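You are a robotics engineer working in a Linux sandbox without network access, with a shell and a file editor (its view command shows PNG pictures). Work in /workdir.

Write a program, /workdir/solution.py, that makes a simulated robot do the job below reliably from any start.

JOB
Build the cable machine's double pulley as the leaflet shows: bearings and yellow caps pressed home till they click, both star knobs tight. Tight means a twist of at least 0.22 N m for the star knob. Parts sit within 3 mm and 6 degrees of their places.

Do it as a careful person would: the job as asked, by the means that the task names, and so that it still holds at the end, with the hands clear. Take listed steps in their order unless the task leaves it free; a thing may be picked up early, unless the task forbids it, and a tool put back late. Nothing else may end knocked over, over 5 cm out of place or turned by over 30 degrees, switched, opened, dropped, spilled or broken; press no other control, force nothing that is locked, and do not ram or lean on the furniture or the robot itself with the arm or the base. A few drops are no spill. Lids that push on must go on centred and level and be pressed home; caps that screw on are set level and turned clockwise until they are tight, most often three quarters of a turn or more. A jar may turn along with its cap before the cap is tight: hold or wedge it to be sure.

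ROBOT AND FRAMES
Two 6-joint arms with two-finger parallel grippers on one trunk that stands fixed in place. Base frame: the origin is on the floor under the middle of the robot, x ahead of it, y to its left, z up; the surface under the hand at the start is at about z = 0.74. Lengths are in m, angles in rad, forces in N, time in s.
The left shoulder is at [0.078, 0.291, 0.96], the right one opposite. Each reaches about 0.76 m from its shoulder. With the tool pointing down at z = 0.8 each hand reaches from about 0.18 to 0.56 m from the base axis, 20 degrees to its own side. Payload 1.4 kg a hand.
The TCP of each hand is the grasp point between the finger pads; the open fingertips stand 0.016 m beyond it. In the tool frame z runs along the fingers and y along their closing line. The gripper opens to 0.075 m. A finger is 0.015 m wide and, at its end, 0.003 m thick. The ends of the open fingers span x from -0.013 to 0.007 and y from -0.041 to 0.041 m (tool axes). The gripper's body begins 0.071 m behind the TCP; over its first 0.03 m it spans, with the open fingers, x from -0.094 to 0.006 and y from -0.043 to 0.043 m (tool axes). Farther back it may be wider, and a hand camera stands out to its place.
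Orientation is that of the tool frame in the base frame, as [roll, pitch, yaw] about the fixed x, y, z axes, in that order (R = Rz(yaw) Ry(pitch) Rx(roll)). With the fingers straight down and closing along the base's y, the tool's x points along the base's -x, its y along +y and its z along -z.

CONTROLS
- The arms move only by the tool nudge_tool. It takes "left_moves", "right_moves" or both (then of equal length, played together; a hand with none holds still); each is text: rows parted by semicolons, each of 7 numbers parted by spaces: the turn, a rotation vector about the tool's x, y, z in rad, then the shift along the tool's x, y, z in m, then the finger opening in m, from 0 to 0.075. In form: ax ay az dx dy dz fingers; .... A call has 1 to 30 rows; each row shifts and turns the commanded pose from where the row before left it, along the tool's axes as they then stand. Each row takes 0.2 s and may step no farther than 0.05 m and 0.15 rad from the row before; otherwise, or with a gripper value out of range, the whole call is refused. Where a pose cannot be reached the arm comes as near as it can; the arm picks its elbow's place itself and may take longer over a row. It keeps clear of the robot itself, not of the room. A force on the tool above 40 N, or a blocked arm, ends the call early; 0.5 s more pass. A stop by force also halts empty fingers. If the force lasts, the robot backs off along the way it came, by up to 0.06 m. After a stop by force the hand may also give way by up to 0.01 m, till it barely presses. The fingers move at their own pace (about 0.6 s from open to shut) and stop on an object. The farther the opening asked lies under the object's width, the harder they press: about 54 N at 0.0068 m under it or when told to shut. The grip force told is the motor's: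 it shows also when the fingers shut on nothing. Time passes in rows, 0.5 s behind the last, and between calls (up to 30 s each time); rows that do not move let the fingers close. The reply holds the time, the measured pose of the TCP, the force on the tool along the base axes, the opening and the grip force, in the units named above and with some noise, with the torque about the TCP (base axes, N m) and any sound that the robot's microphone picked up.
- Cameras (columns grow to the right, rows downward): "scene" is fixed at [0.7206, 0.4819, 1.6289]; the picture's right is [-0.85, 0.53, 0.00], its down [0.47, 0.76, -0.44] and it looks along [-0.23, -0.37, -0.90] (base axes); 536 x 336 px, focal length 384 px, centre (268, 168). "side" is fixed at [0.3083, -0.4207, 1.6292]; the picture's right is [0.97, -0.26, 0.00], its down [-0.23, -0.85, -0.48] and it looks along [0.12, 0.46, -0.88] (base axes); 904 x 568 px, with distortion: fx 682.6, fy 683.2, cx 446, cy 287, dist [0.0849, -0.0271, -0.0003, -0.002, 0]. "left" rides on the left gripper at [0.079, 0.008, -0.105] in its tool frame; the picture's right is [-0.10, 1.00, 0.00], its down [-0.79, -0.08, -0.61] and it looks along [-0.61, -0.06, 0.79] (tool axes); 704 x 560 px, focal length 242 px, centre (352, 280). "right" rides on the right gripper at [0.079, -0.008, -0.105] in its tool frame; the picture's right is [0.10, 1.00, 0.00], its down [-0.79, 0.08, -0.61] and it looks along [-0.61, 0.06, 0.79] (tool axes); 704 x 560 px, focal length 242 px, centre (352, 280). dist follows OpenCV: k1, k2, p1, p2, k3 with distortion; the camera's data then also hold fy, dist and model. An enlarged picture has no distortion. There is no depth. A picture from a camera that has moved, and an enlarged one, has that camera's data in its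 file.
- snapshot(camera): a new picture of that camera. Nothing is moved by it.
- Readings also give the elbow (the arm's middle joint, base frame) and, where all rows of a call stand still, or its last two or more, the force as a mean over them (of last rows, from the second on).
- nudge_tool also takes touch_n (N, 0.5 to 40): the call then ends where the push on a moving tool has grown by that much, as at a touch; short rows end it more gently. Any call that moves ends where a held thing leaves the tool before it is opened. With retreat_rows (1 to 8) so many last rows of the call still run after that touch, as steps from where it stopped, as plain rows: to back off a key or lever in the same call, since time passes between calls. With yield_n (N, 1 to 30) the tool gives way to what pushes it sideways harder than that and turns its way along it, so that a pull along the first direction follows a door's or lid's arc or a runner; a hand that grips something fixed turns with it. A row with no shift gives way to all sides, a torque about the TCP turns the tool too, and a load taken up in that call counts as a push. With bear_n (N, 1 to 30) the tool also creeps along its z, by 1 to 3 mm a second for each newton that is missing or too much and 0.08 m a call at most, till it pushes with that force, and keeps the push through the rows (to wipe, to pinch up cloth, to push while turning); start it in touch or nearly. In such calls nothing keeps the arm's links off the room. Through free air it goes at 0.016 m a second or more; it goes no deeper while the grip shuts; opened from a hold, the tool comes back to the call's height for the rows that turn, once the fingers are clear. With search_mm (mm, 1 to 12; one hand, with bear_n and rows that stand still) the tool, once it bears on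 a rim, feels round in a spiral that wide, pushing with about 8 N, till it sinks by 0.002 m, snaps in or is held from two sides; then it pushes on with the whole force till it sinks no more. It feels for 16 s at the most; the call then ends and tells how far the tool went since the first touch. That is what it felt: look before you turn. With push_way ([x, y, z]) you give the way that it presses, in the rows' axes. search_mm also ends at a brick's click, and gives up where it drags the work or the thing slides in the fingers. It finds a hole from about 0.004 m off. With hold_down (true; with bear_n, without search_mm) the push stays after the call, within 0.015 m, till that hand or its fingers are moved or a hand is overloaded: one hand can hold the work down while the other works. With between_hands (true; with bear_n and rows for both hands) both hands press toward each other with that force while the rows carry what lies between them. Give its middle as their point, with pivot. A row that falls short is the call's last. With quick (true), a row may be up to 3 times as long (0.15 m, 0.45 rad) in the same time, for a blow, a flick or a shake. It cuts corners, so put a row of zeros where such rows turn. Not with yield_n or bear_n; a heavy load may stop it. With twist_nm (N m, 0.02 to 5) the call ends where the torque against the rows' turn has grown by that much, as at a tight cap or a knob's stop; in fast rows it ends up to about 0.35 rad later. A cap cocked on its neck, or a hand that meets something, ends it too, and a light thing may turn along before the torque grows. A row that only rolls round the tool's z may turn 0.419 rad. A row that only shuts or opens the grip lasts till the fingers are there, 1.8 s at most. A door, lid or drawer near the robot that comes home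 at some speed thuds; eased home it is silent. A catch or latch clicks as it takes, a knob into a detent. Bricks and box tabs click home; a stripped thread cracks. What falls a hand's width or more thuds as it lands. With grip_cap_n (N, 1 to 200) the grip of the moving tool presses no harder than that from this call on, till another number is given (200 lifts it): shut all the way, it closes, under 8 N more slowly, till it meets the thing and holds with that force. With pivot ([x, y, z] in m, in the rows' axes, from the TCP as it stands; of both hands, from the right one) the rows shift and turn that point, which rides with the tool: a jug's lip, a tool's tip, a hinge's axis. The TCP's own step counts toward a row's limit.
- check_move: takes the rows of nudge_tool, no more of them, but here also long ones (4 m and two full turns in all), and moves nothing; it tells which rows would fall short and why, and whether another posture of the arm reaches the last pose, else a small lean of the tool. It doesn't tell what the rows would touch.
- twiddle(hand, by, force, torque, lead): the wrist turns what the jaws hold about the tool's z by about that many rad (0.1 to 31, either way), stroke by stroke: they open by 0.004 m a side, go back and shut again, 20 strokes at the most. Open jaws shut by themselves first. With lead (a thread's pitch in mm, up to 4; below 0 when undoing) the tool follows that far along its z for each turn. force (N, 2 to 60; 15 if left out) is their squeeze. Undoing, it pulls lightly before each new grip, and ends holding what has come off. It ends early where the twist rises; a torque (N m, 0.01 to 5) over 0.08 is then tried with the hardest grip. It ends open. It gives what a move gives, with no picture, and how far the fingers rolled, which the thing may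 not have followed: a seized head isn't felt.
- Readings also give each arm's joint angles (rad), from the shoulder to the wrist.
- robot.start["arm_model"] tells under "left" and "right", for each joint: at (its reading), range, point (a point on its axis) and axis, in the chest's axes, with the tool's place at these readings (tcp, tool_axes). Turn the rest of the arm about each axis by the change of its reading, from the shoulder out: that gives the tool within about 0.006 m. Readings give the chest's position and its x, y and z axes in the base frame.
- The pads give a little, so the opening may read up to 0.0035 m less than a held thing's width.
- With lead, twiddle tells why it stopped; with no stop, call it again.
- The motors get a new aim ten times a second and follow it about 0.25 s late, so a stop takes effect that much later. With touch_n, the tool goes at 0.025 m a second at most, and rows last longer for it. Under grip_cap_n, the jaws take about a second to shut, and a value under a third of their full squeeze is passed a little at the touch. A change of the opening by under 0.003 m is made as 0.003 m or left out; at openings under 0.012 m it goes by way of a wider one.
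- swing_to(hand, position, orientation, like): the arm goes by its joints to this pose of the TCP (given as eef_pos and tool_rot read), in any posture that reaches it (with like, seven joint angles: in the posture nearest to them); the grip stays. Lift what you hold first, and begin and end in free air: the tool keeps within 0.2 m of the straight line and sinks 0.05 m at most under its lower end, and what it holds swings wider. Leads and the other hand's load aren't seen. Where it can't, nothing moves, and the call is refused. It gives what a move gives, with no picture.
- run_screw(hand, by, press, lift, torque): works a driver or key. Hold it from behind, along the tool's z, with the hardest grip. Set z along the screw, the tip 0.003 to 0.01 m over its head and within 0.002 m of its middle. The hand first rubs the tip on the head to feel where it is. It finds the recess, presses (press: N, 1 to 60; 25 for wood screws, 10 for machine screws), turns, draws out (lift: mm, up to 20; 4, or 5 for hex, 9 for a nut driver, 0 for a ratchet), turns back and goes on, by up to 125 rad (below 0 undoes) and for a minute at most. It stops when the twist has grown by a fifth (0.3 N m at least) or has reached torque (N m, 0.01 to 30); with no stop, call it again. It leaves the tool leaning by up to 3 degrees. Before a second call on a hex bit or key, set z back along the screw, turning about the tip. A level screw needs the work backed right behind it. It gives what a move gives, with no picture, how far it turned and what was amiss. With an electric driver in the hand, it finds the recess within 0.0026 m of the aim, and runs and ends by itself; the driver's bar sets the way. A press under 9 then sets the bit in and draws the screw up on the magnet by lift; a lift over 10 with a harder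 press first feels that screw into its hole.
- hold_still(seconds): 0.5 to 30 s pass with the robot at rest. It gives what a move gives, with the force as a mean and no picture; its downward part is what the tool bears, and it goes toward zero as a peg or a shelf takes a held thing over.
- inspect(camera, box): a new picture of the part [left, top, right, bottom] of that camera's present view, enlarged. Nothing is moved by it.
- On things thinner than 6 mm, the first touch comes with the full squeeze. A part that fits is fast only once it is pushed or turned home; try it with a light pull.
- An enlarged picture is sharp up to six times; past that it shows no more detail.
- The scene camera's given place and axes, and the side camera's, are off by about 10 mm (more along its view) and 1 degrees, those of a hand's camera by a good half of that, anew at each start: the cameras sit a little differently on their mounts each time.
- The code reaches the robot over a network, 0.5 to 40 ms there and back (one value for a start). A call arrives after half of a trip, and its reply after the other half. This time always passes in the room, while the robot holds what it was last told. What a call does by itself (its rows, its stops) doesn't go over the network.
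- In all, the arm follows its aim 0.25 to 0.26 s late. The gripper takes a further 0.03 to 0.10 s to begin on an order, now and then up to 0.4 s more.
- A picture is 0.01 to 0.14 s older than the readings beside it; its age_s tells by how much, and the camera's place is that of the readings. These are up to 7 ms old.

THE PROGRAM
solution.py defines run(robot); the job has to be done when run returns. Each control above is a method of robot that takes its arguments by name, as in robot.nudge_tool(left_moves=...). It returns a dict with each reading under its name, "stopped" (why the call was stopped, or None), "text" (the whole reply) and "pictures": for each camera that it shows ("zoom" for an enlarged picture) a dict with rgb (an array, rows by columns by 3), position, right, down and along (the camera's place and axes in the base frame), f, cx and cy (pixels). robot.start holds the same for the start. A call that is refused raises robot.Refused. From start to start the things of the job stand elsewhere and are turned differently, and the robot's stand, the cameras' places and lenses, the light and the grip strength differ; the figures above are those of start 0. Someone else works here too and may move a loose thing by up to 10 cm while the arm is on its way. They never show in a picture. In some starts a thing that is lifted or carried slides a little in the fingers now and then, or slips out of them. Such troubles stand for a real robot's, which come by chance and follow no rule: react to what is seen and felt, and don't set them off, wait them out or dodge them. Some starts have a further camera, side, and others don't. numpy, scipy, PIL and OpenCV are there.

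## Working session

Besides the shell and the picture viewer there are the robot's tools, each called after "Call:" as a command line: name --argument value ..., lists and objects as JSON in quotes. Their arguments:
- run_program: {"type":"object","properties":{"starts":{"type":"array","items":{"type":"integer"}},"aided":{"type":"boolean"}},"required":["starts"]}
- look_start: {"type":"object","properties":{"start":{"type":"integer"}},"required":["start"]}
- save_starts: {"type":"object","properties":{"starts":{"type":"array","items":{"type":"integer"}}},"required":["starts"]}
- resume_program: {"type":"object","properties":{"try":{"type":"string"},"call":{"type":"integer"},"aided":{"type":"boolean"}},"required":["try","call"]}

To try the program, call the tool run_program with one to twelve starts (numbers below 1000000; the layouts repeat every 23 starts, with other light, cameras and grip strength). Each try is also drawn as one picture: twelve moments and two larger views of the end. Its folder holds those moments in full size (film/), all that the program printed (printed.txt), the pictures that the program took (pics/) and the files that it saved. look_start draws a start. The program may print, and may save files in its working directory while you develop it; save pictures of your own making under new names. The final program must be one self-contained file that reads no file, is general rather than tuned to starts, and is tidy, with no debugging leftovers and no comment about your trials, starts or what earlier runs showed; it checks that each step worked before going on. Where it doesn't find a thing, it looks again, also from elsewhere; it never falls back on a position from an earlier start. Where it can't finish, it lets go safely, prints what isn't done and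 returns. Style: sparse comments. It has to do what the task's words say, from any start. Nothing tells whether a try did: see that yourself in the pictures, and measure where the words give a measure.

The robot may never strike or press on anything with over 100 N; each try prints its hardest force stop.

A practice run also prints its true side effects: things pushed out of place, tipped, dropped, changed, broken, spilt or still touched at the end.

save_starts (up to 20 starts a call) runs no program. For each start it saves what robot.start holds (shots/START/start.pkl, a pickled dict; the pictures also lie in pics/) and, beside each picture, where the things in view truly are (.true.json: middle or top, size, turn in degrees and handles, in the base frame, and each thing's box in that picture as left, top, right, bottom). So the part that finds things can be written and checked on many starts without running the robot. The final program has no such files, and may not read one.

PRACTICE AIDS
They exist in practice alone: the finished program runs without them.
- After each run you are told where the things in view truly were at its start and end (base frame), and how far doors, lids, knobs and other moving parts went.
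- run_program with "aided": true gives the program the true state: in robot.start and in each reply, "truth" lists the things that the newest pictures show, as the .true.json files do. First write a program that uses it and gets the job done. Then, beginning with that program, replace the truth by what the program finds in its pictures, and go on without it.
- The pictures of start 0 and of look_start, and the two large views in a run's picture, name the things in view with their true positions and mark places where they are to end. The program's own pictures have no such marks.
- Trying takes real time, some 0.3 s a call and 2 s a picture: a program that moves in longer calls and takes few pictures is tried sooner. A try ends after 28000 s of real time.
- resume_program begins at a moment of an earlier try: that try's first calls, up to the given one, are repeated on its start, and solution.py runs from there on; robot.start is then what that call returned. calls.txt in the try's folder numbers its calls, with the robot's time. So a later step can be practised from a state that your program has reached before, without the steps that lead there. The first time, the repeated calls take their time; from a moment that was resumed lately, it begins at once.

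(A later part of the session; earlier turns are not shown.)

```bash
cd /workdir/dev; cat p5_job.py
```

```text
# ---------------------------------------------------------------- the job

WORK_TILTS = np.radians([20, 16, 24, 27])
FAR_TILTS = np.radians([20, 28, 36, 43, 49, 54, 10, 0, -10, -20, -30])
RESTING = [0.008, 0.008, 0.3, 0.02, 0.02, 0.006]
TIGHT, PITCH, LOBE = 0.38, 1.5 * MM, np.pi / 3


class Job:
    def __init__(self, robot):
        self.robot = robot
        self.calibration = Calibration()
        self.arms = [Arm(robot, side, self.calibration) for side in SIGN]
        self.scene = told_pose(robot.start['pictures']['scene'])
        self.plate, self.table_top, self.last_update = None, False, {}
        self.loose, self.fixtures, self.misses = [], [], []
        # The finished parts and the one that is on its post but not yet home, in the plate's axes.
        self.mounted, self.fresh = [], []
        self.threading, self.clicks = False, 0
        self.setbacks, self.random = Counter(), np.random.default_rng(0)

    def whim(self):
        """A random cost that makes a step be tried in other ways after it has failed."""
        return self.random.uniform(0, min(1.0, 0.4 * self.setbacks[len(self.mounted)]))

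    # ------------------------------------------------------------ moving about

    def stack(self):
        """The axle plate and the parts on it."""
        if not self.plate:
            return []
        return [self.plate] + [Thing(part.kind, self.plate.T @ part.T) for part in self.mounted + self.fresh]

    def covered(self):
        return any(part.kind is COVER for part in self.mounted + self.fresh)

    def obstacles(self, but=None, without=None):
        return np.vstack([thing.points() for thing in self.stack() + self.loose + self.fixtures
                          if thing is not but and thing.kind is not without])

    def safe_height(self, arm):
        """The height of the fingertips at which they and their load pass over everything."""
        top = max([thing.points()[:, 2].max() for thing in self.stack() + self.loose if thing is not arm.load], default=TABLE + 0.06)
        return top + 0.022 + (arm.load.kind.grip_height + 0.005 * arm.load.kind.weight if arm.load else 0.003)

    @staticmethod
    def raised(arm, T, height):
        """T lifted till the fingertips are at a height, and drawn in as far as the arm's reach asks."""
        T = shifted(T, UP * max(0.0, height - apply(T, TIP)[2]))
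        inward = rz(bearing_from(arm.side, T[:3, 3])) @ [-0.005, 0, 0]
        for k in range(20):
            if arm.solve(shifted(T, k * inward), 0.01) is not None:
                return shifted(T, k * inward)
        return T

    def lift(self, arm):
        height = self.safe_height(arm)
        for allowed, extra in ((0.004, 0.0), (0.008, 0.008)):
            if apply(arm.tool(), TIP)[2] < height - allowed:
                arm.follow(arm.straight(self.raised(arm, arm.tool(), height + extra), 0.01), free=False)

    def travel(self, arm, T, opening=None):
        """Up, across and down to T, with the other arm out of the way."""
        for other in self.arms:
            if other is not arm:
                self.park(other)
        self.cross(arm, T, opening)

    def cross(self, arm, T, opening=None):
        self.lift(arm)
        if not arm.load or not arm.aim_known:
            arm.swing(arm.rest(arm.q))
        height = self.safe_height(arm)
        end = self.raised(arm, T, height)
        a, b = arm.q, arm.need(end)
        n = int(2 + max(norm(end[:3, 3] - arm.tool()[:3, 3]) / 0.025, np.abs(b - a).max() / 0.09))
        path = []
        for s in np.linspace(0, 1, n + 1)[1:]:
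            q = a + (b - a) * (s - 0.6 * np.sin(2 * np.pi * s) / (2 * np.pi))
            via = self.raised(arm, arm.tool(q), height)
            for _ in range(20):
                if s < 1 and deck_room(via) < 0:
                    via = shifted(via, [0.005, 0, 0])
            lifted = arm.solve(via)
            path.append(q if lifted is None else lifted)
        if norm(change(T, end)) > 0.001:
            path += [path[-1]] + arm.straight(T, 0.012, end)
        arm.follow(path, opening)

    @staticmethod
    def lookout(arm, azimuth=0.9):
        """A pose high over the table; as a rule, out to the arm's own side."""
        azimuth *= SIGN[arm.side]
        return pose(facing(azimuth, 0.2), SHOULDER[arm.side] + rz(azimuth) @ [0.3, 0, 0.04])

    def parked(self, arm):
        return norm(arm.tool()[:3, 3] - self.lookout(arm)[:3, 3]) < 0.05

    def park(self, arm):
        if not self.parked(arm):
            self.cross(arm, self.lookout(arm))

    # ------------------------------------------------------------ looking

    @staticmethod
    def view(arm, at, zoom):
        view = arm.look(at, zoom)
        if arm.load:
            view.screens.append((arm.tool() @ arm.in_hand, arm.load.kind.solids))
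        return view

    def screen(self):
        """The axle plate with its finished parts, as something that hides other things."""
        return self.plate.T, assembly(self.mounted)(UP)[1]

    def see_fingers(self, arm):
        for _ in range(3):
            view = arm.look(apply(arm.tool(), [0, 0, 0.004]), 2.4)
            view.T, view.hand = self.calibration.mount(arm.side), None
            shape = finger_shape(arm.width)
            shifts = np.vstack([squares(0.012, 0.001) + depth * UP for depth in np.arange(-0.012, 0.013, 0.003)]) @ view.T[:3, :3].T
            start = pose(p=shifts[view.search(shape, pose(), shifts, 0.001).argmax()])
            match = view.fit(shape, start, [0.01] * 3 + [0.006] * 3, [0.004, 0.002, 0.001, 0.0005], pose())
            if match.quality > 0.7:
                return self.calibration.see_fingers(arm.side, view, match)
            arm.follow(arm.straight(shifted(arm.tool(), [0.02, -0.04 * SIGN[arm.side], 0]), 0.02))
        raise Failed(f'the {arm.side} fingers are not seen')

    def see_plate(self, arm, at=None, zoom=2.2, doubt=0.0):
        """Measures the axle plate as this arm sees it now."""
        view = self.view(arm, apply(self.plate.T, [0, 0, 0.02]) if at is None else at, zoom)
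        shape, shifts = assembly(self.mounted, self.fresh), squares(0.02 + 0.3 * doubt, 0.002)

        def fit(T, reaches):
            sigma = [0.006 + doubt] * 2 + [0.1] + [0.02] * 2 + [0.004 + 0.2 * doubt]
            return view.fit(shape, T, sigma, reaches, on_table(*T[:2, 3], heading(T)), 0.5 * MM if self.covered() else 0.2 * MM)

        match = fit(self.plate.T, [0.003, 0.0015, 0.0006])
        for yaw in sorted(np.arange(-6, 7) * 0.05, key=abs):
            if match.quality < (0.7 if yaw == 0 else 0.63):
                T = on_table(*self.plate.T[:2, 3], heading(self.plate.T) + yaw)
                other = fit(shifted(T, shifts[view.search(shape, T, shifts, 0.002).argmax()]), [0.008, 0.005, 0.003, 0.0015, 0.0006])
                match = max(match, other, key=Match.merit)
        moved = change(match.T, self.plate.T)
        if norm(moved[3:]) > 0.001:
            match = fit(match.T, [0.001, 0.0006])
        log('plate', arm.side, 'q %.2f n %d' % (match.quality, match.count), f1(change(match.T, self.plate.T)))
        surprise = norm(moved[3:]) > 0.008 + doubt or abs(moved[2]) > 0.05 + doubt
        if match.quality < (0.6 if surprise else 0.38 if self.covered() else 0.45) or match.count < 30:
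            raise Failed('the axle plate is not seen')
        self.plate.T = match.T
        moved = change(match.T, self.calibration.plate())
        if norm(moved[3:5]) > 0.004 + doubt or abs(moved[2]) > 0.025 + doubt:
            self.calibration.plate_moved(match.T, 0.03, 0.1)
        if match.quality > 0.65 and arm.weight < 2 and np.abs(arm.q - self.last_update.get(arm.side, 9)).max() > 0.06:
            self.last_update[arm.side] = arm.q
            self.calibration.see_plate(arm.side, arm.q, view, match)
            correction = self.calibration.camera(arm.side, arm.q) @ inv(view.T)
            self.plate.T, view.T = correction @ match.T, correction @ view.T
            view.screens, view.hand = [(correction @ T, solids) for T, solids in view.screens], (arm.tool(), arm.width)
        return view

    def calibrate(self, arm):
        """Looks at the axle plate: the first time from several postures, and at the fingers too."""
        doubt, seen, looks = 0.05, 0, 1 if arm.calibrated else 4
        for reach, z, swing, tilt in ((0.3, 0.97, 0, 0.3), (0.42, 0.89, -0.7, 0.25), (0.4, 0.89, 0.7, 0.1), (0.46, 0.87, 0, 0.35),
                                      (0.36, 0.93, 0.35, 0.5), (0.48, 0.92, -0.35, 0.55), (0.33, 0.92, -0.3, 0.1)):
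            way = self.plate.T[:3, 3] - SHOULDER[arm.side]
            azimuth, reach = np.arctan2(way[1], way[0]), min(reach, max(0.3, norm(way[:2]) - 0.02))
            beside = norm(way[:2]) - reach
            swing *= np.clip(1.3 - 3 * beside, 0.3, 1)
            T = pose(facing(azimuth + swing, tilt + np.clip(beside - 0.1, 0, 0.3)), [*(SHOULDER[arm.side] + rz(azimuth) @ [reach, 0, 0])[:2], z])
            if arm.solve(T, 0.03) is None or deck_room(T) < 0.003:
                continue
            self.travel(arm, T, OPEN)
            if not (arm.calibrated or seen):
                self.see_fingers(arm)
            distance = norm(self.plate.T[:3, 3] - self.calibration.camera(arm.side, arm.q)[:3, 3])
            try:
                self.see_plate(arm, None, np.clip(8 * distance, 1.5, 4), doubt)
            except Failed:
                continue
            doubt, seen = 0.02, seen + 1
            if seen == looks:
                break
        if seen < looks / 2:
            raise Failed(f'the {arm.side} camera does not find the axle plate')
        arm.calibrated = True

    def see_thing(self, arm, thing, radius, zoom):
        """Measures a loose part near where it is believed to be."""
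        kind = thing.kind
        view = self.view(arm, apply(thing.T, [0, 0, kind.height / 2]), zoom)
        view.screens.append(self.screen())
        step, sigma = 0.002 if kind.radius > 0.02 else 0.001, [0.04] * 2 + RESTING[2:] if kind is COVER else RESTING
        match = locate(view, kind.shape, kind.poses(thing.T), squares(radius, step), step, sigma)
        for rise in (-0.007, 0.007, -0.014, 0.014) if kind is COVER else (-0.005, 0.005, -0.01):
            if match.quality < 0.75:
                T = pose(thing.T[:3, :3], view.along_ray(thing.T[:3, 3], thing.T[2, 3] - TABLE + rise))
                other = locate(view, kind.shape, kind.poses(T), squares(radius + abs(rise), step), step, sigma)
                match = max(match, other, key=Match.merit)
        if match.quality < 0.55:
            leaning = view.fit(kind.shape, match.T, [0.2, 0.2] + RESTING[2:], [0.003, 0.0015, 0.0006, 0.0004])
            match = max(match, leaning, key=Match.merit)
        log('thing', kind.name, 'q %.2f n %d' % (match.quality, match.count), f1(change(match.T, thing.T)), f1(match.T[:3, 3]))
        if match.quality < 0.55:
            self.misses.append(thing)
            raise Failed(f'the {kind.name} is not where it was')
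        thing.T = match.T

    def see_load(self, arm, doubt=0.0):
        """Measures how the part lies in the fingers, in which it may have slid or pivoted."""
        kind, tool = arm.load.kind, arm.tool()
        if not arm.holds():
            raise Failed(f'the {kind.name} has left the fingers')
        T = tool @ arm.in_hand
        view = arm.look(apply(T, [0, 0, kind.height / 2]), np.clip(0.11 / (kind.radius + 0.3 * kind.height + 0.006), 1.5, 6))
        sigma = [0.03, 0.03, 0.1, 0.003, 0.003, 0.003]
        match = view.fit(kind.shape, T, sigma, [0.002, 0.001, 0.0005, 0.0003])
        pads, shifts = tool @ pose(p=[0, 0, 0.012]), squares(0.008, 0.001)[:, [0, 2, 1]] @ tool[:3, :3].T
        for pivot in (0, 0.15, -0.15, 0.3, -0.3):
            if match.quality < 0.65:
                other = locate(view, kind.shape, kind.poses(pads @ pose(ry(pivot)) @ inv(pads) @ T), shifts, 0.001, sigma)
                if other.merit() > match.merit() * (1.15 if pivot else 1):
                    match = other
        log('load', kind.name, 'q %.2f n %d' % (match.quality, match.count), f1(change(inv(tool) @ match.T, arm.in_hand)), 'w %.1f' % (arm.width * 1e3))
        if match.quality < 0.5:
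            raise Failed(f'the {kind.name} is not seen in the hand')
        # A picture tells little about depth, so the part is taken to move along the line of sight only as it moves across it.
        before, after = (apply(at, [0, 0, kind.height / 2]) for at in (T, match.T))
        sight = (before - view.T[:3, 3]) / norm(before - view.T[:3, 3])
        along = (after - before) @ sight
        allowed = doubt + 2 * max(0.0, norm(after - before - along * sight) - 0.45 * MM)
        arm.in_hand = inv(tool) @ shifted(match.T, sight * (np.clip(along, -allowed, allowed) - along))

    def see_post(self, view, x):
        """The top of a post in the plate's axes."""
        view.screens.append((self.plate.T, self.screen()[1][len(PLATE.solids):]))
        match = view.fit(post_shape(x), self.plate.T, [1e-4] * 3 + [5e-4, 5e-4, 1e-4], [0.001, 0.0005])
        offset = apply(inv(self.plate.T), match.T[:3, 3]) * [1, 1, 0] * (match.quality > 0.6 and match.count > 25)
        log('post', 'q %.2f n %d' % (match.quality, match.count), f1(offset))
        return offset + [x, 0, AXLE_TOP if x in AXLES else POST_TOP]

    def see_mounted(self, arm, kind, x, seat):
        """How far above its seat the part on a post is, or None where it is not there."""
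        expected = self.fresh or self.missing()[kind]
        self.fresh = self.fresh or [Thing(kind, pose(p=(x, 0, seat)))]
        T = self.plate.T @ self.fresh[0].T
        distance = norm(T[:3, 3] - self.calibration.camera(arm.side, arm.q)[:3, 3])
        view = self.see_plate(arm, apply(self.plate.T, [x, 0, 0.035]), 1.5 if kind is COVER else np.clip(13 * distance, 1.5, 2.4))
        view.screens.append(self.screen())
        T = self.plate.T @ pose(self.fresh[0].T[:3, :3], (x, 0, seat))

        def search(highest):
            shifts = np.arange(-0.001, highest, 0.001)[:, None, None] * UP + squares(0.001, 0.001)
            return locate(view, kind.shape, kind.poses(T), shifts.reshape(-1, 3), 0.001, [0.02, 0.02, 0.3, 0.003, 0.003, 0.005])

        match = max(search(AXLE_TOP - seat), search(0.0025), key=lambda match: match.quality)
        place, eye = apply(inv(self.plate.T), [match.T[:3, 3], view.T[:3, 3]]) - [x, 0, seat]
        ray = (place - eye) / norm(place - eye)
        place -= ray * (place[:2] @ ray[:2]) / (ray[:2] @ ray[:2] + 0.03)
        log('mounted', kind.name, 'q %.2f n %d' % (match.quality, match.count), f1(place), f1(match.T[:3, 2]))
        if match.quality < (0.29 if expected else 0.42) or norm(place[:2]) > 0.0025 or place[2] < -0.003:
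            self.fresh = []
            return None
        self.fresh = [Thing(kind, pose(rz(heading(inv(self.plate.T) @ match.T) * (kind is KNOB)), (x, 0, seat + place[2])))]
        return place[2]

    def height_on_post(self, arm, kind, x, seat):
        proud = self.see_mounted(arm, kind, x, seat)
< truncated lines 273-587 >
..., 2])) @ R
        if arm.load.kind is COVER:
            R = rz(wrap(heading(self.plate.T) - heading(R @ arm.in_hand[:3, :3]), np.pi)) @ R
        return pose(R, apply(self.plate.T, place) - R @ arm.in_hand[:3, 3])

    def base(self, arm):
        """The load's underside in the plate's axes."""
        return apply(inv(self.plate.T) @ arm.tool(), arm.in_hand[:3, 3])

    def align(self, arm, top, offset, yaw, aside):
        """Poises the load just over the top of a post. The cover hides the posts, so it comes in from the side."""
        is_cover, gap, point = arm.load.kind is COVER, 2.5 * MM, arm.in_hand[:3, 3]
        if is_cover:
            arm.follow(arm.straight(self.over_post(arm, top + aside + 0.012 * UP, yaw), 0.01))
            arm.follow(arm.straight(self.over_post(arm, top + 0.8 * aside + 0.008 * UP, yaw), 0.005))
            self.see_plate(arm, None, 1.4)
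            arm.follow(arm.straight(self.over_post(arm, top + 0.007 * UP, yaw), 0.01))
        arm.follow(arm.straight(arm.tool(arm.poised(self.over_post(arm, top + offset, yaw), gap + 0.001)), 0.008))
        for _ in range(3):
            if not is_cover:
                self.see_plate(arm, apply(self.plate.T, top - 0.015 * UP))
            before = apply(arm.tool(), point)
            arm.trim(self.over_post(arm, top + offset, yaw), point, gap, 0.4 * MM, 1.5 * MM, 0.006 if is_cover else 1)
            if is_cover or norm(apply(arm.tool(), point) - before) < 0.002:
                break
        log('aligned', f1(offset), f1(arm.miss(self.over_post(arm, top + offset, yaw), point, gap)[0]), f1(self.base(arm) - top))

    def enter(self, arm, top):
        """Lowers the poised load and feels for the post; tells whether it has gone on."""
        arm.dip(self.base(arm)[2] - top[2] + 0.0045)
        log('dipped', f1(self.base(arm) - top))
        for sway in (0.006, 0.016, 0.028):
            if self.base(arm)[2] > top[2] - 0.0035 and norm((self.base(arm) - top)[:2]) < 0.004:
                arm.feel(0.005, sway, 0.03 * (arm.load.kind is COVER))
                log('felt', f1(self.base(arm) - top), arm.wrench[3:])
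        return self.base(arm)[2] < top[2] - 0.0035 and norm((self.base(arm) - top)[:2]) < 0.0055

    def thread(self, arm, x, seat):
        """Lowers the load over the post at x; gives the hand's heading."""
        kind = arm.load.kind
        self.lift(arm)
        self.see_load(arm, 0.7 * MM)
        cost, yaw = self.post_yaw(arm, kind, x, seat, np.arcsin(-arm.in_hand[0, 2]))
        log('THREAD', kind.name, x, 'cost %.2f yaw %.0f' % (cost, np.degrees(yaw)), f1(arm.in_hand[:3, 3]), f1(arm.in_hand[:3, 2]))
        if cost == np.inf:
            raise Failed(f'the {kind.name} lies badly in the fingers')
        top = np.array([x, 0, AXLE_TOP if x in AXLES or kind is COVER else POST_TOP])
        aside = np.array([0, 0.055 * np.sign(self.plate.T[0, 1]), 0]) * (kind is COVER)
        self.threading = True
        self.travel(arm, self.over_post(arm, top + aside + 0.025 * UP, yaw))
        view = self.see_plate(arm, apply(self.plate.T, top - 0.02 * UP), 1.6 if kind is COVER else 2.2)
        self.see_load(arm)
        if kind is not COVER:
            top = self.see_post(view, x)
        way = 0
        for probe in ((0, 0), (1.5, 0), (0, 0), (-1.5, 0), (0, 1.8), (0, -1.8), (3, 0)):
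            self.align(arm, top, rz(yaw) @ [way * probe[0], probe[1], -0.4] * MM, yaw, aside)
            if self.enter(arm, top):
                break
            # A part that seems to be stopped above the post is farther from the camera than it looks.
            high = self.base(arm)[2] - top[2]
            way = way or (-1 if high > 0 else 1)
            log('blocked', f1(self.base(arm) - top))
            arm.follow(arm.straight(shifted(arm.tool(), (0.008 + max(0.0, -high)) * UP), 0.004), free=False)
            self.see_load(arm)
        else:
            raise Failed(f'the {kind.name} does not go on its post')
        self.fresh = [Thing(kind, pose(p=(x, 0, seat)))]
        self.sink(arm, top, seat, yaw)
        return yaw

    def sink(self, arm, top, seat, yaw):
        """Slides the load down its post as far as it goes freely, and leaves it there."""
        kind = arm.load.kind
        while True:
            height = self.base(arm)[2]
            goal = max(seat - 0.002, height - (0.007 if kind in (KNOB, CAP) or height > top[2] - 0.008 else 0.02))
            arm.follow(arm.straight(self.over_post(arm, [*top[:2], goal], yaw), 0.005), free=False)
            log('sunk', f1(self.base(arm) - [*top[:2], seat]), arm.wrench[3:])
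            if kind not in (KNOB, CAP) and seat + 0.005 < self.base(arm)[2] > height - 0.002:
                arm.feel(0.005, 0.016, 0.04 * (kind is COVER))
                log('felt', f1(self.base(arm) - [*top[:2], seat]), arm.wrench[3:])
            if self.base(arm)[2] < seat + 0.0015 or self.base(arm)[2] > height - 0.002:
                break
        self.calibration.plate_moved(self.plate.T, 0.002, 0.02)
        self.let_go(arm)
        self.lift(arm)

    def hover(self, kind, x, seat):
        """Brings an empty hand over a post; gives the arm and its heading."""
        options = [(*self.post_yaw(arm, kind, x, seat, WORK_TILTS[0]), arm) for arm in self.arms]
        cost, yaw, arm = min(options, key=lambda option: option[0] + 0.3 * self.parked(option[2]))
        if cost == np.inf:
            raise Failed(f'no arm reaches the post of the {kind.name}')
        if not arm.calibrated:
            self.calibrate(arm)
        self.travel(arm, gripping(apply(self.plate.T, [x, 0, 0.09]), heading(self.plate.T) + yaw, WORK_TILTS[0]), min(OPEN, kind.width + 0.012))
        return arm, yaw

    def push_down(self, arm, x, seat, yaw):
        """Takes hold of a part that is stuck on its post and works it down."""
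        part = self.stack()[-1]
        grasp = Grasp(arm, part, yaw, WORK_TILTS[0])
        arm.follow(arm.straight(grasp.tool(grasp.over)), grasp.gape)
        self.straddle(grasp)
        self.grip(grasp)
        self.sink(arm, np.array([x, 0, AXLE_TOP]), seat, yaw)

    def clicked(self):
        return sum(arm.clicks for arm in self.arms) > self.clicks

    def press(self, arm, x, yaw):
        """Presses the part on a post down with the fingertips till it clicks."""
        part = self.fresh[0]
        top = part.T[2, 3] + part.kind.height

        def at(height):
            return gripping(apply(self.plate.T, [x, 0, height]), heading(self.plate.T) + yaw, WORK_TILTS[0], 0)

        arm.follow(arm.straight(at(max(top + 0.01, AXLE_TOP + 0.005))), 0.019 if part.kind is BEARING else 0.0)
        self.see_plate(arm, apply(self.plate.T, [x, 0, 0.04]))
        if part.kind is BEARING:
            arm.trim(at(AXLE_TOP + 0.005), TIP, 0, 1.5 * MM, 4 * MM)
        arm.follow(arm.straight(arm.tool(arm.poised(at(top), 0.004)), 0.008))
        arm.trim(at(top), TIP, 0.004, 0.7 * MM, 2 * MM)
        arm.dip(apply(arm.tool(), TIP)[2] - apply(at(top), TIP)[2] + 0.002)
        try:
            for force in (8, 15, 21, 26, 30, 33):
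                arm.bear(force)
                log('press', force, f1(apply(inv(self.plate.T) @ arm.tool(), TIP) - [x, 0, top]), arm.wrench[3:], self.clicked())
                if self.clicked():
                    break
        except Stopped:
            pass
        arm.relax()
        self.lift(arm)

    # ------------------------------------------------------------ tightening the knobs

    def best_stroke(self, x):
        """The arm and tilt with the widest range of headings round the axle at x, and that range."""
        place = apply(self.plate.T, [x, 0, 0.044 + KNOB.grip_height])
        obstacles = self.obstacles()
        obstacles = obstacles[(obstacles[:, 2] > TABLE + 0.06) & (norm(obstacles[:, :2] - place[:2]) > 0.03)]
        options = []
        for arm in self.arms:
            for tilt in np.radians([6, 12, 20, 27]):
                stroke, handicap = [], 0.4 * self.parked(arm) + self.whim()
                for yaw in bearing_from(arm.side, place) + np.radians(np.arange(-120, 121, 5)):
                    poses = [gripping(place + h * UP, yaw, tilt) for h in (0, 0.04)]
                    if all(arm.solve(T, 0.1) is not None and clearance(T, 0.056, obstacles) > 0.005 for T in poses):
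                        q = arm.solve(poses[0])
                        stroke.append((yaw, strain(q)))
                        worth = min(yaw - stroke[0][0], 3.3) - 2 * np.mean(stroke, axis=0)[1] - 0.1 * abs(q[5])
                        options.append((worth - handicap, arm, tilt, stroke[0][0], yaw))
                    else:
                        stroke = []
        _, arm, tilt, low, high = max(options, key=lambda option: option[0], default=(0, None, 0, 0, 0))
        if high - low < LOBE + 0.1:
            raise Failed('no arm can turn the star knob')
        return arm, tilt, low, high

    def twist(self, arm, x, angle, force):
        """Turns the knob in the hand clockwise about its axle while bearing on it."""
        axle, T = pose(p=apply(self.plate.T, [x, 0, 0])), arm.tool()
        path = [arm.need(axle @ pose(rz(-a)) @ inv(axle) @ T) for a in np.linspace(0, angle, 3 + int(angle / 0.085))[1:]]
        aims = [aim + arm.effort(q, -force * UP) for aim, q in zip(arm.leading(path)[0], path)]
        arm.play(aims + [aims[-1]] * 2)
        turned = -change(arm.tool(), T)[2]
        if turned < angle - 0.08 and arm.wrench[2] < 0.6:
            # The robot has held the command back, which the reply does not tell.
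            arm.aim, arm.aim_known = arm.aim + arm.q - path[-1], False
        return turned

    def screw(self, x, seat):
        """Turns the knob on the axle at x down, stroke by stroke, till it is tight."""
        arm, tilt, low, high = self.best_stroke(x)
        log('SCREW', arm.side, np.degrees([tilt, low, high]))
        if not arm.calibrated:
            self.calibrate(arm)
        twist, snug, firm, now = 0.0, 0.0, 0.0, None

        def tight():
            return twist >= TIGHT or firm > 0.25

        for _ in range(70):
            knob = self.stack()[-1]
            start = high - (high - heading(knob.T)) % LOBE
            grasp = Grasp(arm, knob, start - heading(knob.T), tilt)
            if now is None:
                self.travel(arm, grasp.tool(grasp.over + 0.005), 0.056)
            else:
                arm.follow([arm.need(gripping(knob.T[:3, 3] + UP * (grasp.height + MM), yaw, tilt))
                            for yaw in np.linspace(now, start, 3 + int(abs(start - now) / 0.12))[1:]])
            proud = self.height_on_post(arm, KNOB, x, seat)
            knob.T = self.stack()[-1].T
            grasp.yaw = start - heading(knob.T) - wrap(start - heading(knob.T), LOBE)
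            if now is None:
                self.straddle(grasp)
            else:
                arm.trim(grasp.tool(MM), TIP, 0, 0.8 * MM, 2 * MM)
                if grasp.short() > 3.2 * MM:
                    arm.dip(grasp.short() - MM)
            self.grip(grasp)
            now = start
            while now > low + 0.05 and arm.aim_known and not tight() and snug < 1.3:
                angle, force = (0.11, 20) if twist > 0.1 else (0.2, 12) if proud < 1.5 * MM else (0.6, 4)
                angle = min(angle, now - low)
                turned = self.twist(arm, x, angle, force)
                now, proud = now - turned, proud - PITCH * turned / (2 * np.pi)
                arm.torques.append(arm.wrench[2])
                twist = arm.wrench[2] - min(0.16, np.median(arm.torques))
                snug, firm = (snug + turned) * (twist > 0.1), firm + turned * (twist > 0.8 * TIGHT)
                log('  twist %.3f of %.3f: %.2f' % (turned, angle, twist), arm.wrench, f1(self.base(arm) - [x, 0, seat]))
            self.let_go(arm, 0.018)
            left = arm.tool() @ arm.in_hand
            self.plate.T = shifted(self.plate.T, (left[:3, 3] - apply(self.plate.T, [x, 0, 0])) * [1, 1, 0])
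            self.calibration.plate_moved(self.plate.T, 0.003, 0.03)
            self.fresh = [Thing(KNOB, pose(rz(heading(left) - heading(self.plate.T)), (x, 0, seat + max(0.0, proud))))]
            if tight() or snug >= 1.3:
                break
            if not arm.aim_known:
                low, now = min(now + 0.1, high - LOBE - 0.1), None
        self.lift(arm)
        if not tight() or self.height_on_post(arm, KNOB, x, seat) > 1.5 * MM:
            raise Failed('the star knob is not tight')

    # ------------------------------------------------------------ the steps

    def mount(self, kind, x, seat):
        """Does one step of the leaflet, or the rest of it."""
        proud = None
        if self.threading:
            arm, yaw = self.hover(kind, x, seat)
            proud = self.see_mounted(arm, kind, x, seat)
            if proud is None and self.missing()[kind]:
                raise Failed(f'the {kind.name} is neither on its post nor on the table')
        if proud is None:
            self.threading = False
            arm = self.fetch(kind, x, seat)
            yaw = self.thread(arm, x, seat)
            proud = self.height_on_post(arm, kind, x, seat)
        if kind is KNOB:
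            self.screw(x, seat)
        elif kind in (BEARING, CAP):
            for _ in range(2):
                if not self.clicked():
                    self.press(arm, x, yaw)
                    proud = self.height_on_post(arm, kind, x, seat)
            if proud > (2.5 * MM if self.clicked() else 0.5 * MM):
                self.clicks = sum(arm.clicks for arm in self.arms)
                raise Failed(f'the {kind.name} has not clicked home')
        elif proud > 3 * MM:
            self.push_down(arm, x, seat, yaw)
            if self.height_on_post(arm, kind, x, seat) > 3 * MM:
                raise Failed(f'the {kind.name} is stuck on its post')
        self.mounted.append(Thing(kind, pose(self.fresh[0].T[:3, :3], (x, 0, seat))))
        self.fresh, self.threading, self.clicks = [], False, sum(arm.clicks for arm in self.arms)

    def build(self):
        self.free_hands()
        self.survey()
        self.set_up()
        for step in STEPS[len(self.mounted):]:
            checkpoint(self)
            self.mount(*step)

    def finish(self):
        self.free_hands()
        for arm in self.arms:
            self.park(arm)


def work(job, robot):
    while len(job.mounted) < len(STEPS) and job.setbacks[len(job.mounted)] < 8:
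        try:
            job.build()
        except (Failed, robot.Refused) as reason:
            log('FAILED', reason, [f.name for f in traceback.extract_tb(reason.__traceback__)][2:])
            job.setbacks[len(job.mounted)] += 1
    try:
        job.finish()
    except (Failed, robot.Refused) as reason:
        print('The hands are not parked:', reason)
    left = Counter(kind.name for kind, _, _ in STEPS[len(job.mounted):])
    print('Not mounted: ' + ', '.join(f'{n} x {name}' for name, n in left.items()) if left else 'The double pulley is built.')
```

```bash
cd /workdir/dev; sed -n 270,590p p5_job.py
```

```text
    def height_on_post(self, arm, kind, x, seat):
        proud = self.see_mounted(arm, kind, x, seat)
        if proud is None:
            raise Failed(f'the {kind.name} is not on its post')
        return proud

    # ------------------------------------------------------------ finding the parts

    def views(self):
        """The scene camera's view, then the hand cameras' from high up, the most promising first."""
        for arm in self.arms:
            self.park(arm)
        yield panorama(self.robot, 'scene', self.scene, 3)
        middle = np.mean([thing.T[:3, 3] for thing in self.stack()[:1] + self.loose] or [[0.5, 0, TABLE]], axis=0)
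        lookouts = [(arm, self.lookout(arm, azimuth)) for arm in self.arms for azimuth in (-0.6, 0.1, 0.8, 1.5)]
        lookouts.sort(key=lambda lookout: norm(apply(lookout[1], [-0.15, 0, 0.2]) - middle))
        for arm, T in lookouts[:5]:
            if self.plate and not arm.calibrated:
                self.calibrate(arm)
            self.travel(arm, T, OPEN)
            view = panorama(self.robot, arm.side, self.calibration.camera(arm.side, arm.q), 2)
            view.hand = arm.tool(), arm.width
            yield view

    def find_plate(self, view, lean):
        """Finds the axle plate, looks at it closely, and corrects the view's place by it."""
        before = self.plate.T if self.plate else None
        matches = Ground(view, lean).slabs(assembly(self.mounted, self.fresh), 0, COVER_SEAT if self.covered() else PLATE_TOP,
                                           self.fixtures, heading(before) if self.plate else 0)
        if matches:
            seen = max(matches, key=lambda m: m.quality - (norm(m.T[:3, 3] - before[:3, 3]) if self.plate else 0)).T
            self.plate = Thing(PLATE, seen)
        if self.plate:
            self.calibration.plate_moved(self.plate.T, 0.03, 0.1)
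            self.calibrate(min(self.arms, key=lambda arm: norm(self.plate.T[:3, 3] - SHOULDER[arm.side]) - 0.1 * arm.calibrated))
        if matches:
            view.T[:2, 3] += self.plate.T[:2, 3] - seen[:2, 3]

    def find_cover(self, ground):
        """Finds the cover, which lies on its blocks or, away from them, on the table."""
        matches = ground.slabs(cover_shape, BLOCKS.height, BLOCKS.height + COVER.height, self.stack())
        if matches:
            T = max(matches, key=lambda match: match.quality).T
            propped = all(norm((thing.T - T)[:2, 3]) < 0.045 for thing in self.fixtures if thing.kind is BLOCKS)
            self.loose.append(Thing(COVER, T if propped else pose(T[:3, :3], ground.view.along_ray(T[:3, 3], 0)), propped))
            self.fixtures = self.fixtures or ground.leaflet(self.loose[-1])

    def missing(self):
        """How many parts of each kind are neither on their posts nor found on the table."""
        return Counter(kind for kind, _, _ in STEPS[len(self.mounted + self.fresh):]) - Counter(thing.kind for thing in self.loose)

    def find_small_things(self, ground, least_quality):
        leaflet = [thing for thing in self.fixtures if thing.kind is LEAFLET]
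        self.loose += ground.small_things(self.missing(), self.stack() + self.loose + leaflet + self.misses, least_quality)

    def survey(self):
        """Finds the axle plate and the parts that are still to be mounted; faint ones count only where no view is better."""
        earlier, self.loose, grounds = self.loose, [], []
        for number, view in enumerate(self.views()):
            lean = 0.015 if number else 0.003
            if not (number and self.plate):
                self.find_plate(view, lean)
            ground = Ground(view, lean)
            grounds.append(ground)
            if self.missing()[COVER] and self.plate:
                self.find_cover(ground)
            self.find_small_things(ground, 0.51)
            if number == 0:
                self.table_top |= Ground(View(self.robot.start['pictures']['scene'], view.T)).top
            if number == 0 or self.plate and view.shows(self.plate.T[:3, 3]):
                self.table_top |= ground.top | ground.taken(self.stack() + self.loose, 7)
            log('SURVEY', number, {k.name: n for k, n in self.missing().items()})
            if self.plate and not self.missing():
                break
        else:
            for ground in grounds:
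                self.find_small_things(ground, 0.42)
            log('SURVEY faint', {k.name: n for k, n in self.missing().items()})
            self.misses = []
        if not self.plate:
            raise Failed('the axle plate is not found')
        # A thing that has not moved may have been measured from close by.
        for thing in self.loose:
            for old in earlier:
                if old.kind is thing.kind and norm((old.T - thing.T)[:2, 3]) < min(0.02, 1.5 * thing.kind.radius):
                    thing.T[:2, 3] = old.T[:2, 3]

    # ------------------------------------------------------------ picking up and putting down

    def grasps(self, arm, thing, tilts, for_mounting=False):
        """Ways to grip a thing, as (cost, grasp), the best first."""
        kind, obstacles = thing.kind, self.obstacles(thing, BLOCKS if thing.kind is COVER else None)
        yaws = np.radians(np.arange(0, 360, {KNOB: 60, COVER: 180 if for_mounting else 90}.get(kind, 15)))
        if kind is PLATE:
            obstacles = np.vstack([obstacles, apply(thing.T, kind.points[norm(kind.points[:, :2]) > 0.01])])
        options = [Grasp(arm, thing, yaw, tilt) for tilt in tilts for yaw in yaws]
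        costs = [grasp.cost(obstacles, least_bend=0.75 * for_mounting) + grasp.by_holes + self.whim() for grasp in options]
        return [(costs[i], options[i]) for i in np.argsort(costs) if np.isfinite(costs[i])]

    def pick(self, grasp):
        arm, thing, kind = grasp.arm, grasp.thing, grasp.thing.kind
        log('PICK', kind.name, arm.side, 'yaw %.0f tilt %.0f' % (np.degrees(wrap(grasp.yaw + heading(thing.T))), np.degrees(grasp.tilt)), f1(thing.T[:3, 3]))

        def measure(radius, zoom):
            if kind is PLATE:
                self.see_plate(arm)
            else:
                self.see_thing(arm, thing, radius, zoom)

        if not arm.calibrated:
            self.calibrate(arm)
        zoom = np.clip(0.075 / (kind.radius + 0.3 * kind.height + 0.006), 1.4, 5)
        self.travel(arm, self.raised(arm, grasp.tool(grasp.over + 0.025), TABLE + 0.07), grasp.gape)
        measure(0.03, min(zoom, 3.0))
        arm.follow(arm.straight(self.raised(arm, grasp.tool(grasp.over), 0)))
        measure(0.004, zoom)
        self.straddle(grasp)
        self.grip(grasp)
        if kind is not PLATE:
            self.loose.remove(thing)
        if kind is COVER and not any(other.kind is BLOCKS for other in self.fixtures):
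            self.fixtures.append(Thing(BLOCKS, on_table(*thing.T[:2, 3], heading(thing.T))))

    def straddle(self, grasp):
        """Lowers the open fingers from just over a thing round it."""
        arm = grasp.arm
        gap = 0.007 if grasp.by_holes else 0.004
        if not grasp.by_holes:
            arm.trim(self.raised(arm, grasp.tool(grasp.over), 0), TIP, 0, 1.5 * MM * arm.coarseness(), 4 * MM)
        arm.follow(arm.straight(arm.tool(arm.poised(grasp.tool(), gap)), 0.006))
        arm.trim(grasp.tool(), TIP, gap, 0.5 * MM if grasp.by_holes else 0.8 * MM * arm.coarseness(), 1.8 * MM)
        for extra in (0.002, 0.005):
            if grasp.short() > 1.2 * MM:
                arm.dip(grasp.short() + extra * (grasp.height < 1.5 * MM))
                log('short', f1(grasp.short()))
        if grasp.by_holes and grasp.short() > 1.2 * MM:
            arm.feel(0.008, 0.008)

    @staticmethod
    def grip(grasp):
        arm, thing, kind = grasp.arm, grasp.thing, grasp.thing.kind
        log('at', f1(apply(inv(thing.T) @ arm.tool(), TIP)))
        arm.relax()
        arm.set_opening(grasp.width - (0.008 if kind.weight > 2 else 0.006))
        log('grip w %.1f f %.0f' % (arm.width * 1e3, arm.grip))
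        if abs(arm.width - grasp.width + 0.001) > 0.0035 or arm.grip < 6:
            arm.set_opening(grasp.gape)
            raise Failed(f'the {kind.name} is not between the fingers')
        arm.load, arm.in_hand, arm.held_width = thing, inv(arm.tool()) @ thing.T, arm.width
        arm.in_hand[1, 3], arm.weight = 0, kind.weight

    @staticmethod
    def let_go(arm, gap=0.012):
        arm.weight = 0.0
        arm.relax()
        arm.set_opening(min(OPEN, arm.width + gap))
        arm.load = None

    def put_down(self, arm, T):
        """Sets the load on the table at the pose T."""
        thing = arm.load
        log('PUT', thing.kind.name, f1(T[:3, 3]), heading(T))
        goal = T @ inv(arm.in_hand)
        self.travel(arm, shifted(goal, 0.02 * UP))
        arm.follow(arm.straight(shifted(goal, 0.004 * UP), 0.005), free=False)
        arm.dip(apply(arm.tool(), TIP)[2] - apply(goal, TIP)[2] + 0.006)
        T = arm.tool() @ arm.in_hand
        log('down', f1(T[:3, 3]), 'w %.1f' % (arm.width * 1e3))
        thing.T, thing.propped = on_table(*T[:2, 3], heading(T)), False
        self.let_go(arm)
        if thing is not self.plate:
            self.loose.append(thing)
        self.lift(arm)

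    def free_places(self, thing, yaws, room):
        """Poses on the table at which the thing would have room on all sides."""
        others = cKDTree(self.obstacles(thing)[:, :2])
        outline = np.unique(thing.kind.points * [1, 1, 0], axis=0)[::3]
        top = cv2.morphologyEx(np.uint8(self.table_top), cv2.MORPH_CLOSE, np.ones((7, 7), np.uint8))
        inland = cv2.distanceTransform(top, cv2.DIST_L2, 5) * Ground.CELL
        for x in np.arange(-0.01, 0.62, 0.025):
            for y in np.arange(-0.8, 0.81, 0.025):
                for yaw in yaws if off_deck(np.array([x, y])) > 0.06 else ():
                    P = apply(on_table(x, y, yaw), outline)
                    if inland[Ground.cell(P)].min() > 0.025 and others.query(P[:, :2])[0].min() > room:
                        yield on_table(x, y, yaw)

    def carry(self, thing, grasps, places):
        """Moves a thing by one of the grasps to one of the places, given as (effort, pose), the least first; gives the arm."""
        obstacles, best, way = self.obstacles(thing), np.inf, None
        turns = (0, np.pi) if thing.kind in (PLATE, COVER) else np.radians(np.arange(0, 360, 20))
        for effort, T in places:
            hopeful = [(effort + cost, grasp) for cost, grasp in grasps if effort + cost + 0.6 < best]
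            if not hopeful:
                break
            for (cost, grasp), yaw in product(hopeful, turns):
                total = cost + grasp.cost(obstacles, T @ pose(rz(yaw)))
                if total < best:
                    best, way = total, (grasp, T @ pose(rz(yaw)))
        if way is None:
            raise Failed(f'there is no way to move the {thing.kind.name}')
        grasp, T = way
        self.pick(grasp)
        self.put_down(grasp.arm, T)
        return grasp.arm

    def bring(self, thing, workers):
        """Puts a thing down where one of the workers can take it well."""
        grasps = sum((self.grasps(arm, thing, FAR_TILTS)[:4] for arm in self.arms), [])
        is_cover = thing.kind is COVER
        obstacles = self.obstacles(thing)

        def effort(T):
            stretch = min(abs(norm((T[:3, 3] - SHOULDER[arm.side])[:2]) - 0.43) for arm in workers)
            return 10 * stretch + 3 * norm(T[:3, 3] - thing.T[:3, 3])

        def handy(T):
            return any(Grasp(arm, thing, yaw, WORK_TILTS[0]).cost(obstacles, T) < 0.8 for arm in workers
                       for yaw in ((0, np.pi) if is_cover else [bearing_from(arm.side, T[:3, 3])]))

        places = sorted(self.free_places(thing, np.radians(np.arange(0, 180, 22.5)) if is_cover else [0], 0.03), key=effort)
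        self.carry(thing, grasps, ((effort(T), T) for T in places if handy(T)))

    def set_aside(self, arm):
        """Puts the load down on a free place nearby."""
        self.lift(arm)
        held, obstacles = arm.tool() @ arm.in_hand, self.obstacles(arm.load)
        places = self.free_places(arm.load, heading(held) + np.radians([0, -30, 30, -60, 60]), 0.03)
        for T in sorted(places, key=lambda T: norm(change(T, held) * [0, 0, 0.1, 1, 1, 0])):
            goal = T @ inv(arm.in_hand)
            if all(arm.solve(shifted(goal, h * UP), 0.1) is not None for h in (0, 0.1)) and clearance(goal, arm.width + 0.012, obstacles) > 0.012:
                return self.put_down(arm, T)
        raise Failed(f'there is no place for the {arm.load.kind.name}')

    def free_hands(self):
        """Lets go of whatever is held, safely, and lifts the hands clear."""
        for arm in self.arms:
            if arm.load and not arm.holds():
                arm.load, arm.weight = None, 0.0
            if arm.load and self.fresh:
                self.let_go(arm)
            elif arm.load:
                self.set_aside(arm)
            self.lift(arm)

    # ------------------------------------------------------------ the work place

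    @staticmethod
    def serves(arm, T):
        """Whether an arm can work on all posts of the plate at T."""
        def fits(x, yaw, height):
            tool = gripping(apply(T, [x, 0, height]), heading(T) + yaw, WORK_TILTS[0])
            return arm.solve(tool, 0.15) is not None and deck_room(tool) > 0.008
        return any(all(fits(x, yaw, height) for x in POSTS[::2] for height in (0.1, 0.005)) for yaw in (0, np.pi))

    def set_up(self):
        """Stands the axle plate where the arms can best work on it."""
        if self.mounted or self.threading or all(self.serves(arm, self.plate.T) for arm in self.arms):
            return
        reach = {arm: [norm((thing.T[:3, 3] - SHOULDER[arm.side])[:2]) < 0.56 for thing in self.loose] for arm in self.arms}

        def effort(T):
            workers = [arm for arm in self.arms if norm((T[:3, 3] - SHOULDER[arm.side])[:2]) < 0.53 and self.serves(arm, T)]
            if not workers:
                return np.inf
            far = np.sum(~np.any([reach[arm] for arm in workers], axis=0))
            stretch = max(abs(norm((T[:3, 3] - SHOULDER[arm.side])[:2]) - 0.38) for arm in workers)
            return far + 10 * stretch + 2 * norm(T[:3, 3] - self.plate.T[:3, 3]) + 20 * max(0.0, 0.13 - off_deck(T[:3, 3]))

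        places = [(effort(T), T) for T in self.free_places(self.plate, np.radians(np.arange(0, 180, 15)), 0.022)]
        log('stations', len(places), sorted(round(e, 2) for e, _ in places)[:5], 'now', effort(self.plate.T))
        places = sorted((place for place in places if place[0] < effort(self.plate.T) - 1), key=lambda place: place[0])
        if places:
            grasps = sum((self.grasps(arm, self.plate, FAR_TILTS)[:12] for arm in self.arms), [])
            self.see_plate(self.carry(self.plate, grasps, places), doubt=0.02)

    # ------------------------------------------------------------ mounting

    def post_yaw(self, arm, kind, x, seat, tilt):
        """The best heading of the hand at a post, from the plate's long axis, as (cost, yaw)."""
        heights = seat + kind.grip_height, AXLE_TOP + kind.grip_height + 0.02
        openings = kind.width, min(OPEN, kind.width + 0.012)
        obstacles, options = self.obstacles(), [(np.inf, 0)]
        local = apply(inv(self.plate.T), obstacles) - [x, 0, 0]
        obstacles = obstacles[(norm(local[:, :2]) > (kind.radius + 0.001 if self.fresh else 0.006)) & (local[:, 2] > heights[0] + (0.01 if kind is BEARING else 0.002))]
        for swing in (0,) if kind is COVER else np.radians([0, -8, 8, -16, 16, -25, 25, -40, 40, -55, 55, -70, 70, 90]):
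            for yaw in (swing, swing + np.pi):
                poses = [gripping(apply(self.plate.T, [x, 0, h]), heading(self.plate.T) + yaw, tilt) for h in heights]
                joints = [arm.solve(T, 0.08) for T in poses]
                if all(q is not None for q in joints):
                    room = min(clearance(T, opening, obstacles) for T in poses for opening in openings)
                    if room > 0.002:
                        cost = 0.3 * abs(joints[0][5]) + 0.5 * abs(swing) + (abs(swing) > 0.5) + 100 * max(0.0, 0.012 - room)
                        options.append((cost + 0.7 * strain(joints[1]) + 0.5 * self.whim(), yaw))
        return min(options)

    def fetch(self, kind, x, seat):
        """Picks up a part of this kind with an arm that can mount it."""
        for _ in range(4):
            at_post = {(arm, tilt): self.post_yaw(arm, kind, x, seat, tilt)[0] for arm in self.arms for tilt in WORK_TILTS}
            workers = [arm for arm in self.arms if at_post[arm, WORK_TILTS[0]] < np.inf]
            things = [thing for thing in self.loose if thing.kind is kind]
            if not workers or not things:
                break
            options = [(cost + at_post[arm, grasp.tilt] + 0.1 * self.parked(arm), grasp) for arm in workers
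                       for thing in things for cost, grasp in self.grasps(arm, thing, WORK_TILTS, True)]
            cost, grasp = min(options, key=lambda option: option[0], default=(np.inf, None))
            if cost < np.inf:
                self.pick(grasp)
                return grasp.arm
            self.bring(min(things, key=lambda thing: norm(thing.T[:3, 3] - self.plate.T[:3, 3])), workers)
        raise Failed(f'no {kind.name} can be fetched')

    def over_post(self, arm, place, yaw):
        """The tool pose that holds the load upright with its underside at a place on the plate."""
        R = facing(heading(self.plate.T) + yaw, np.arcsin(-arm.in_hand[0, 2]))
        R = turn(np.cross(R @ arm.in_hand[:3, 2], self.plate.T[:3, 2])) @ R
        if arm.load.kind is COVER:
            R = rz(wrap(heading(self.plate.T) - heading(R @ arm.in_hand[:3, :3]), np.pi)) @ R
        return pose(R, apply(self.plate.T, place) - R @ arm.in_hand[:3, 3])
```

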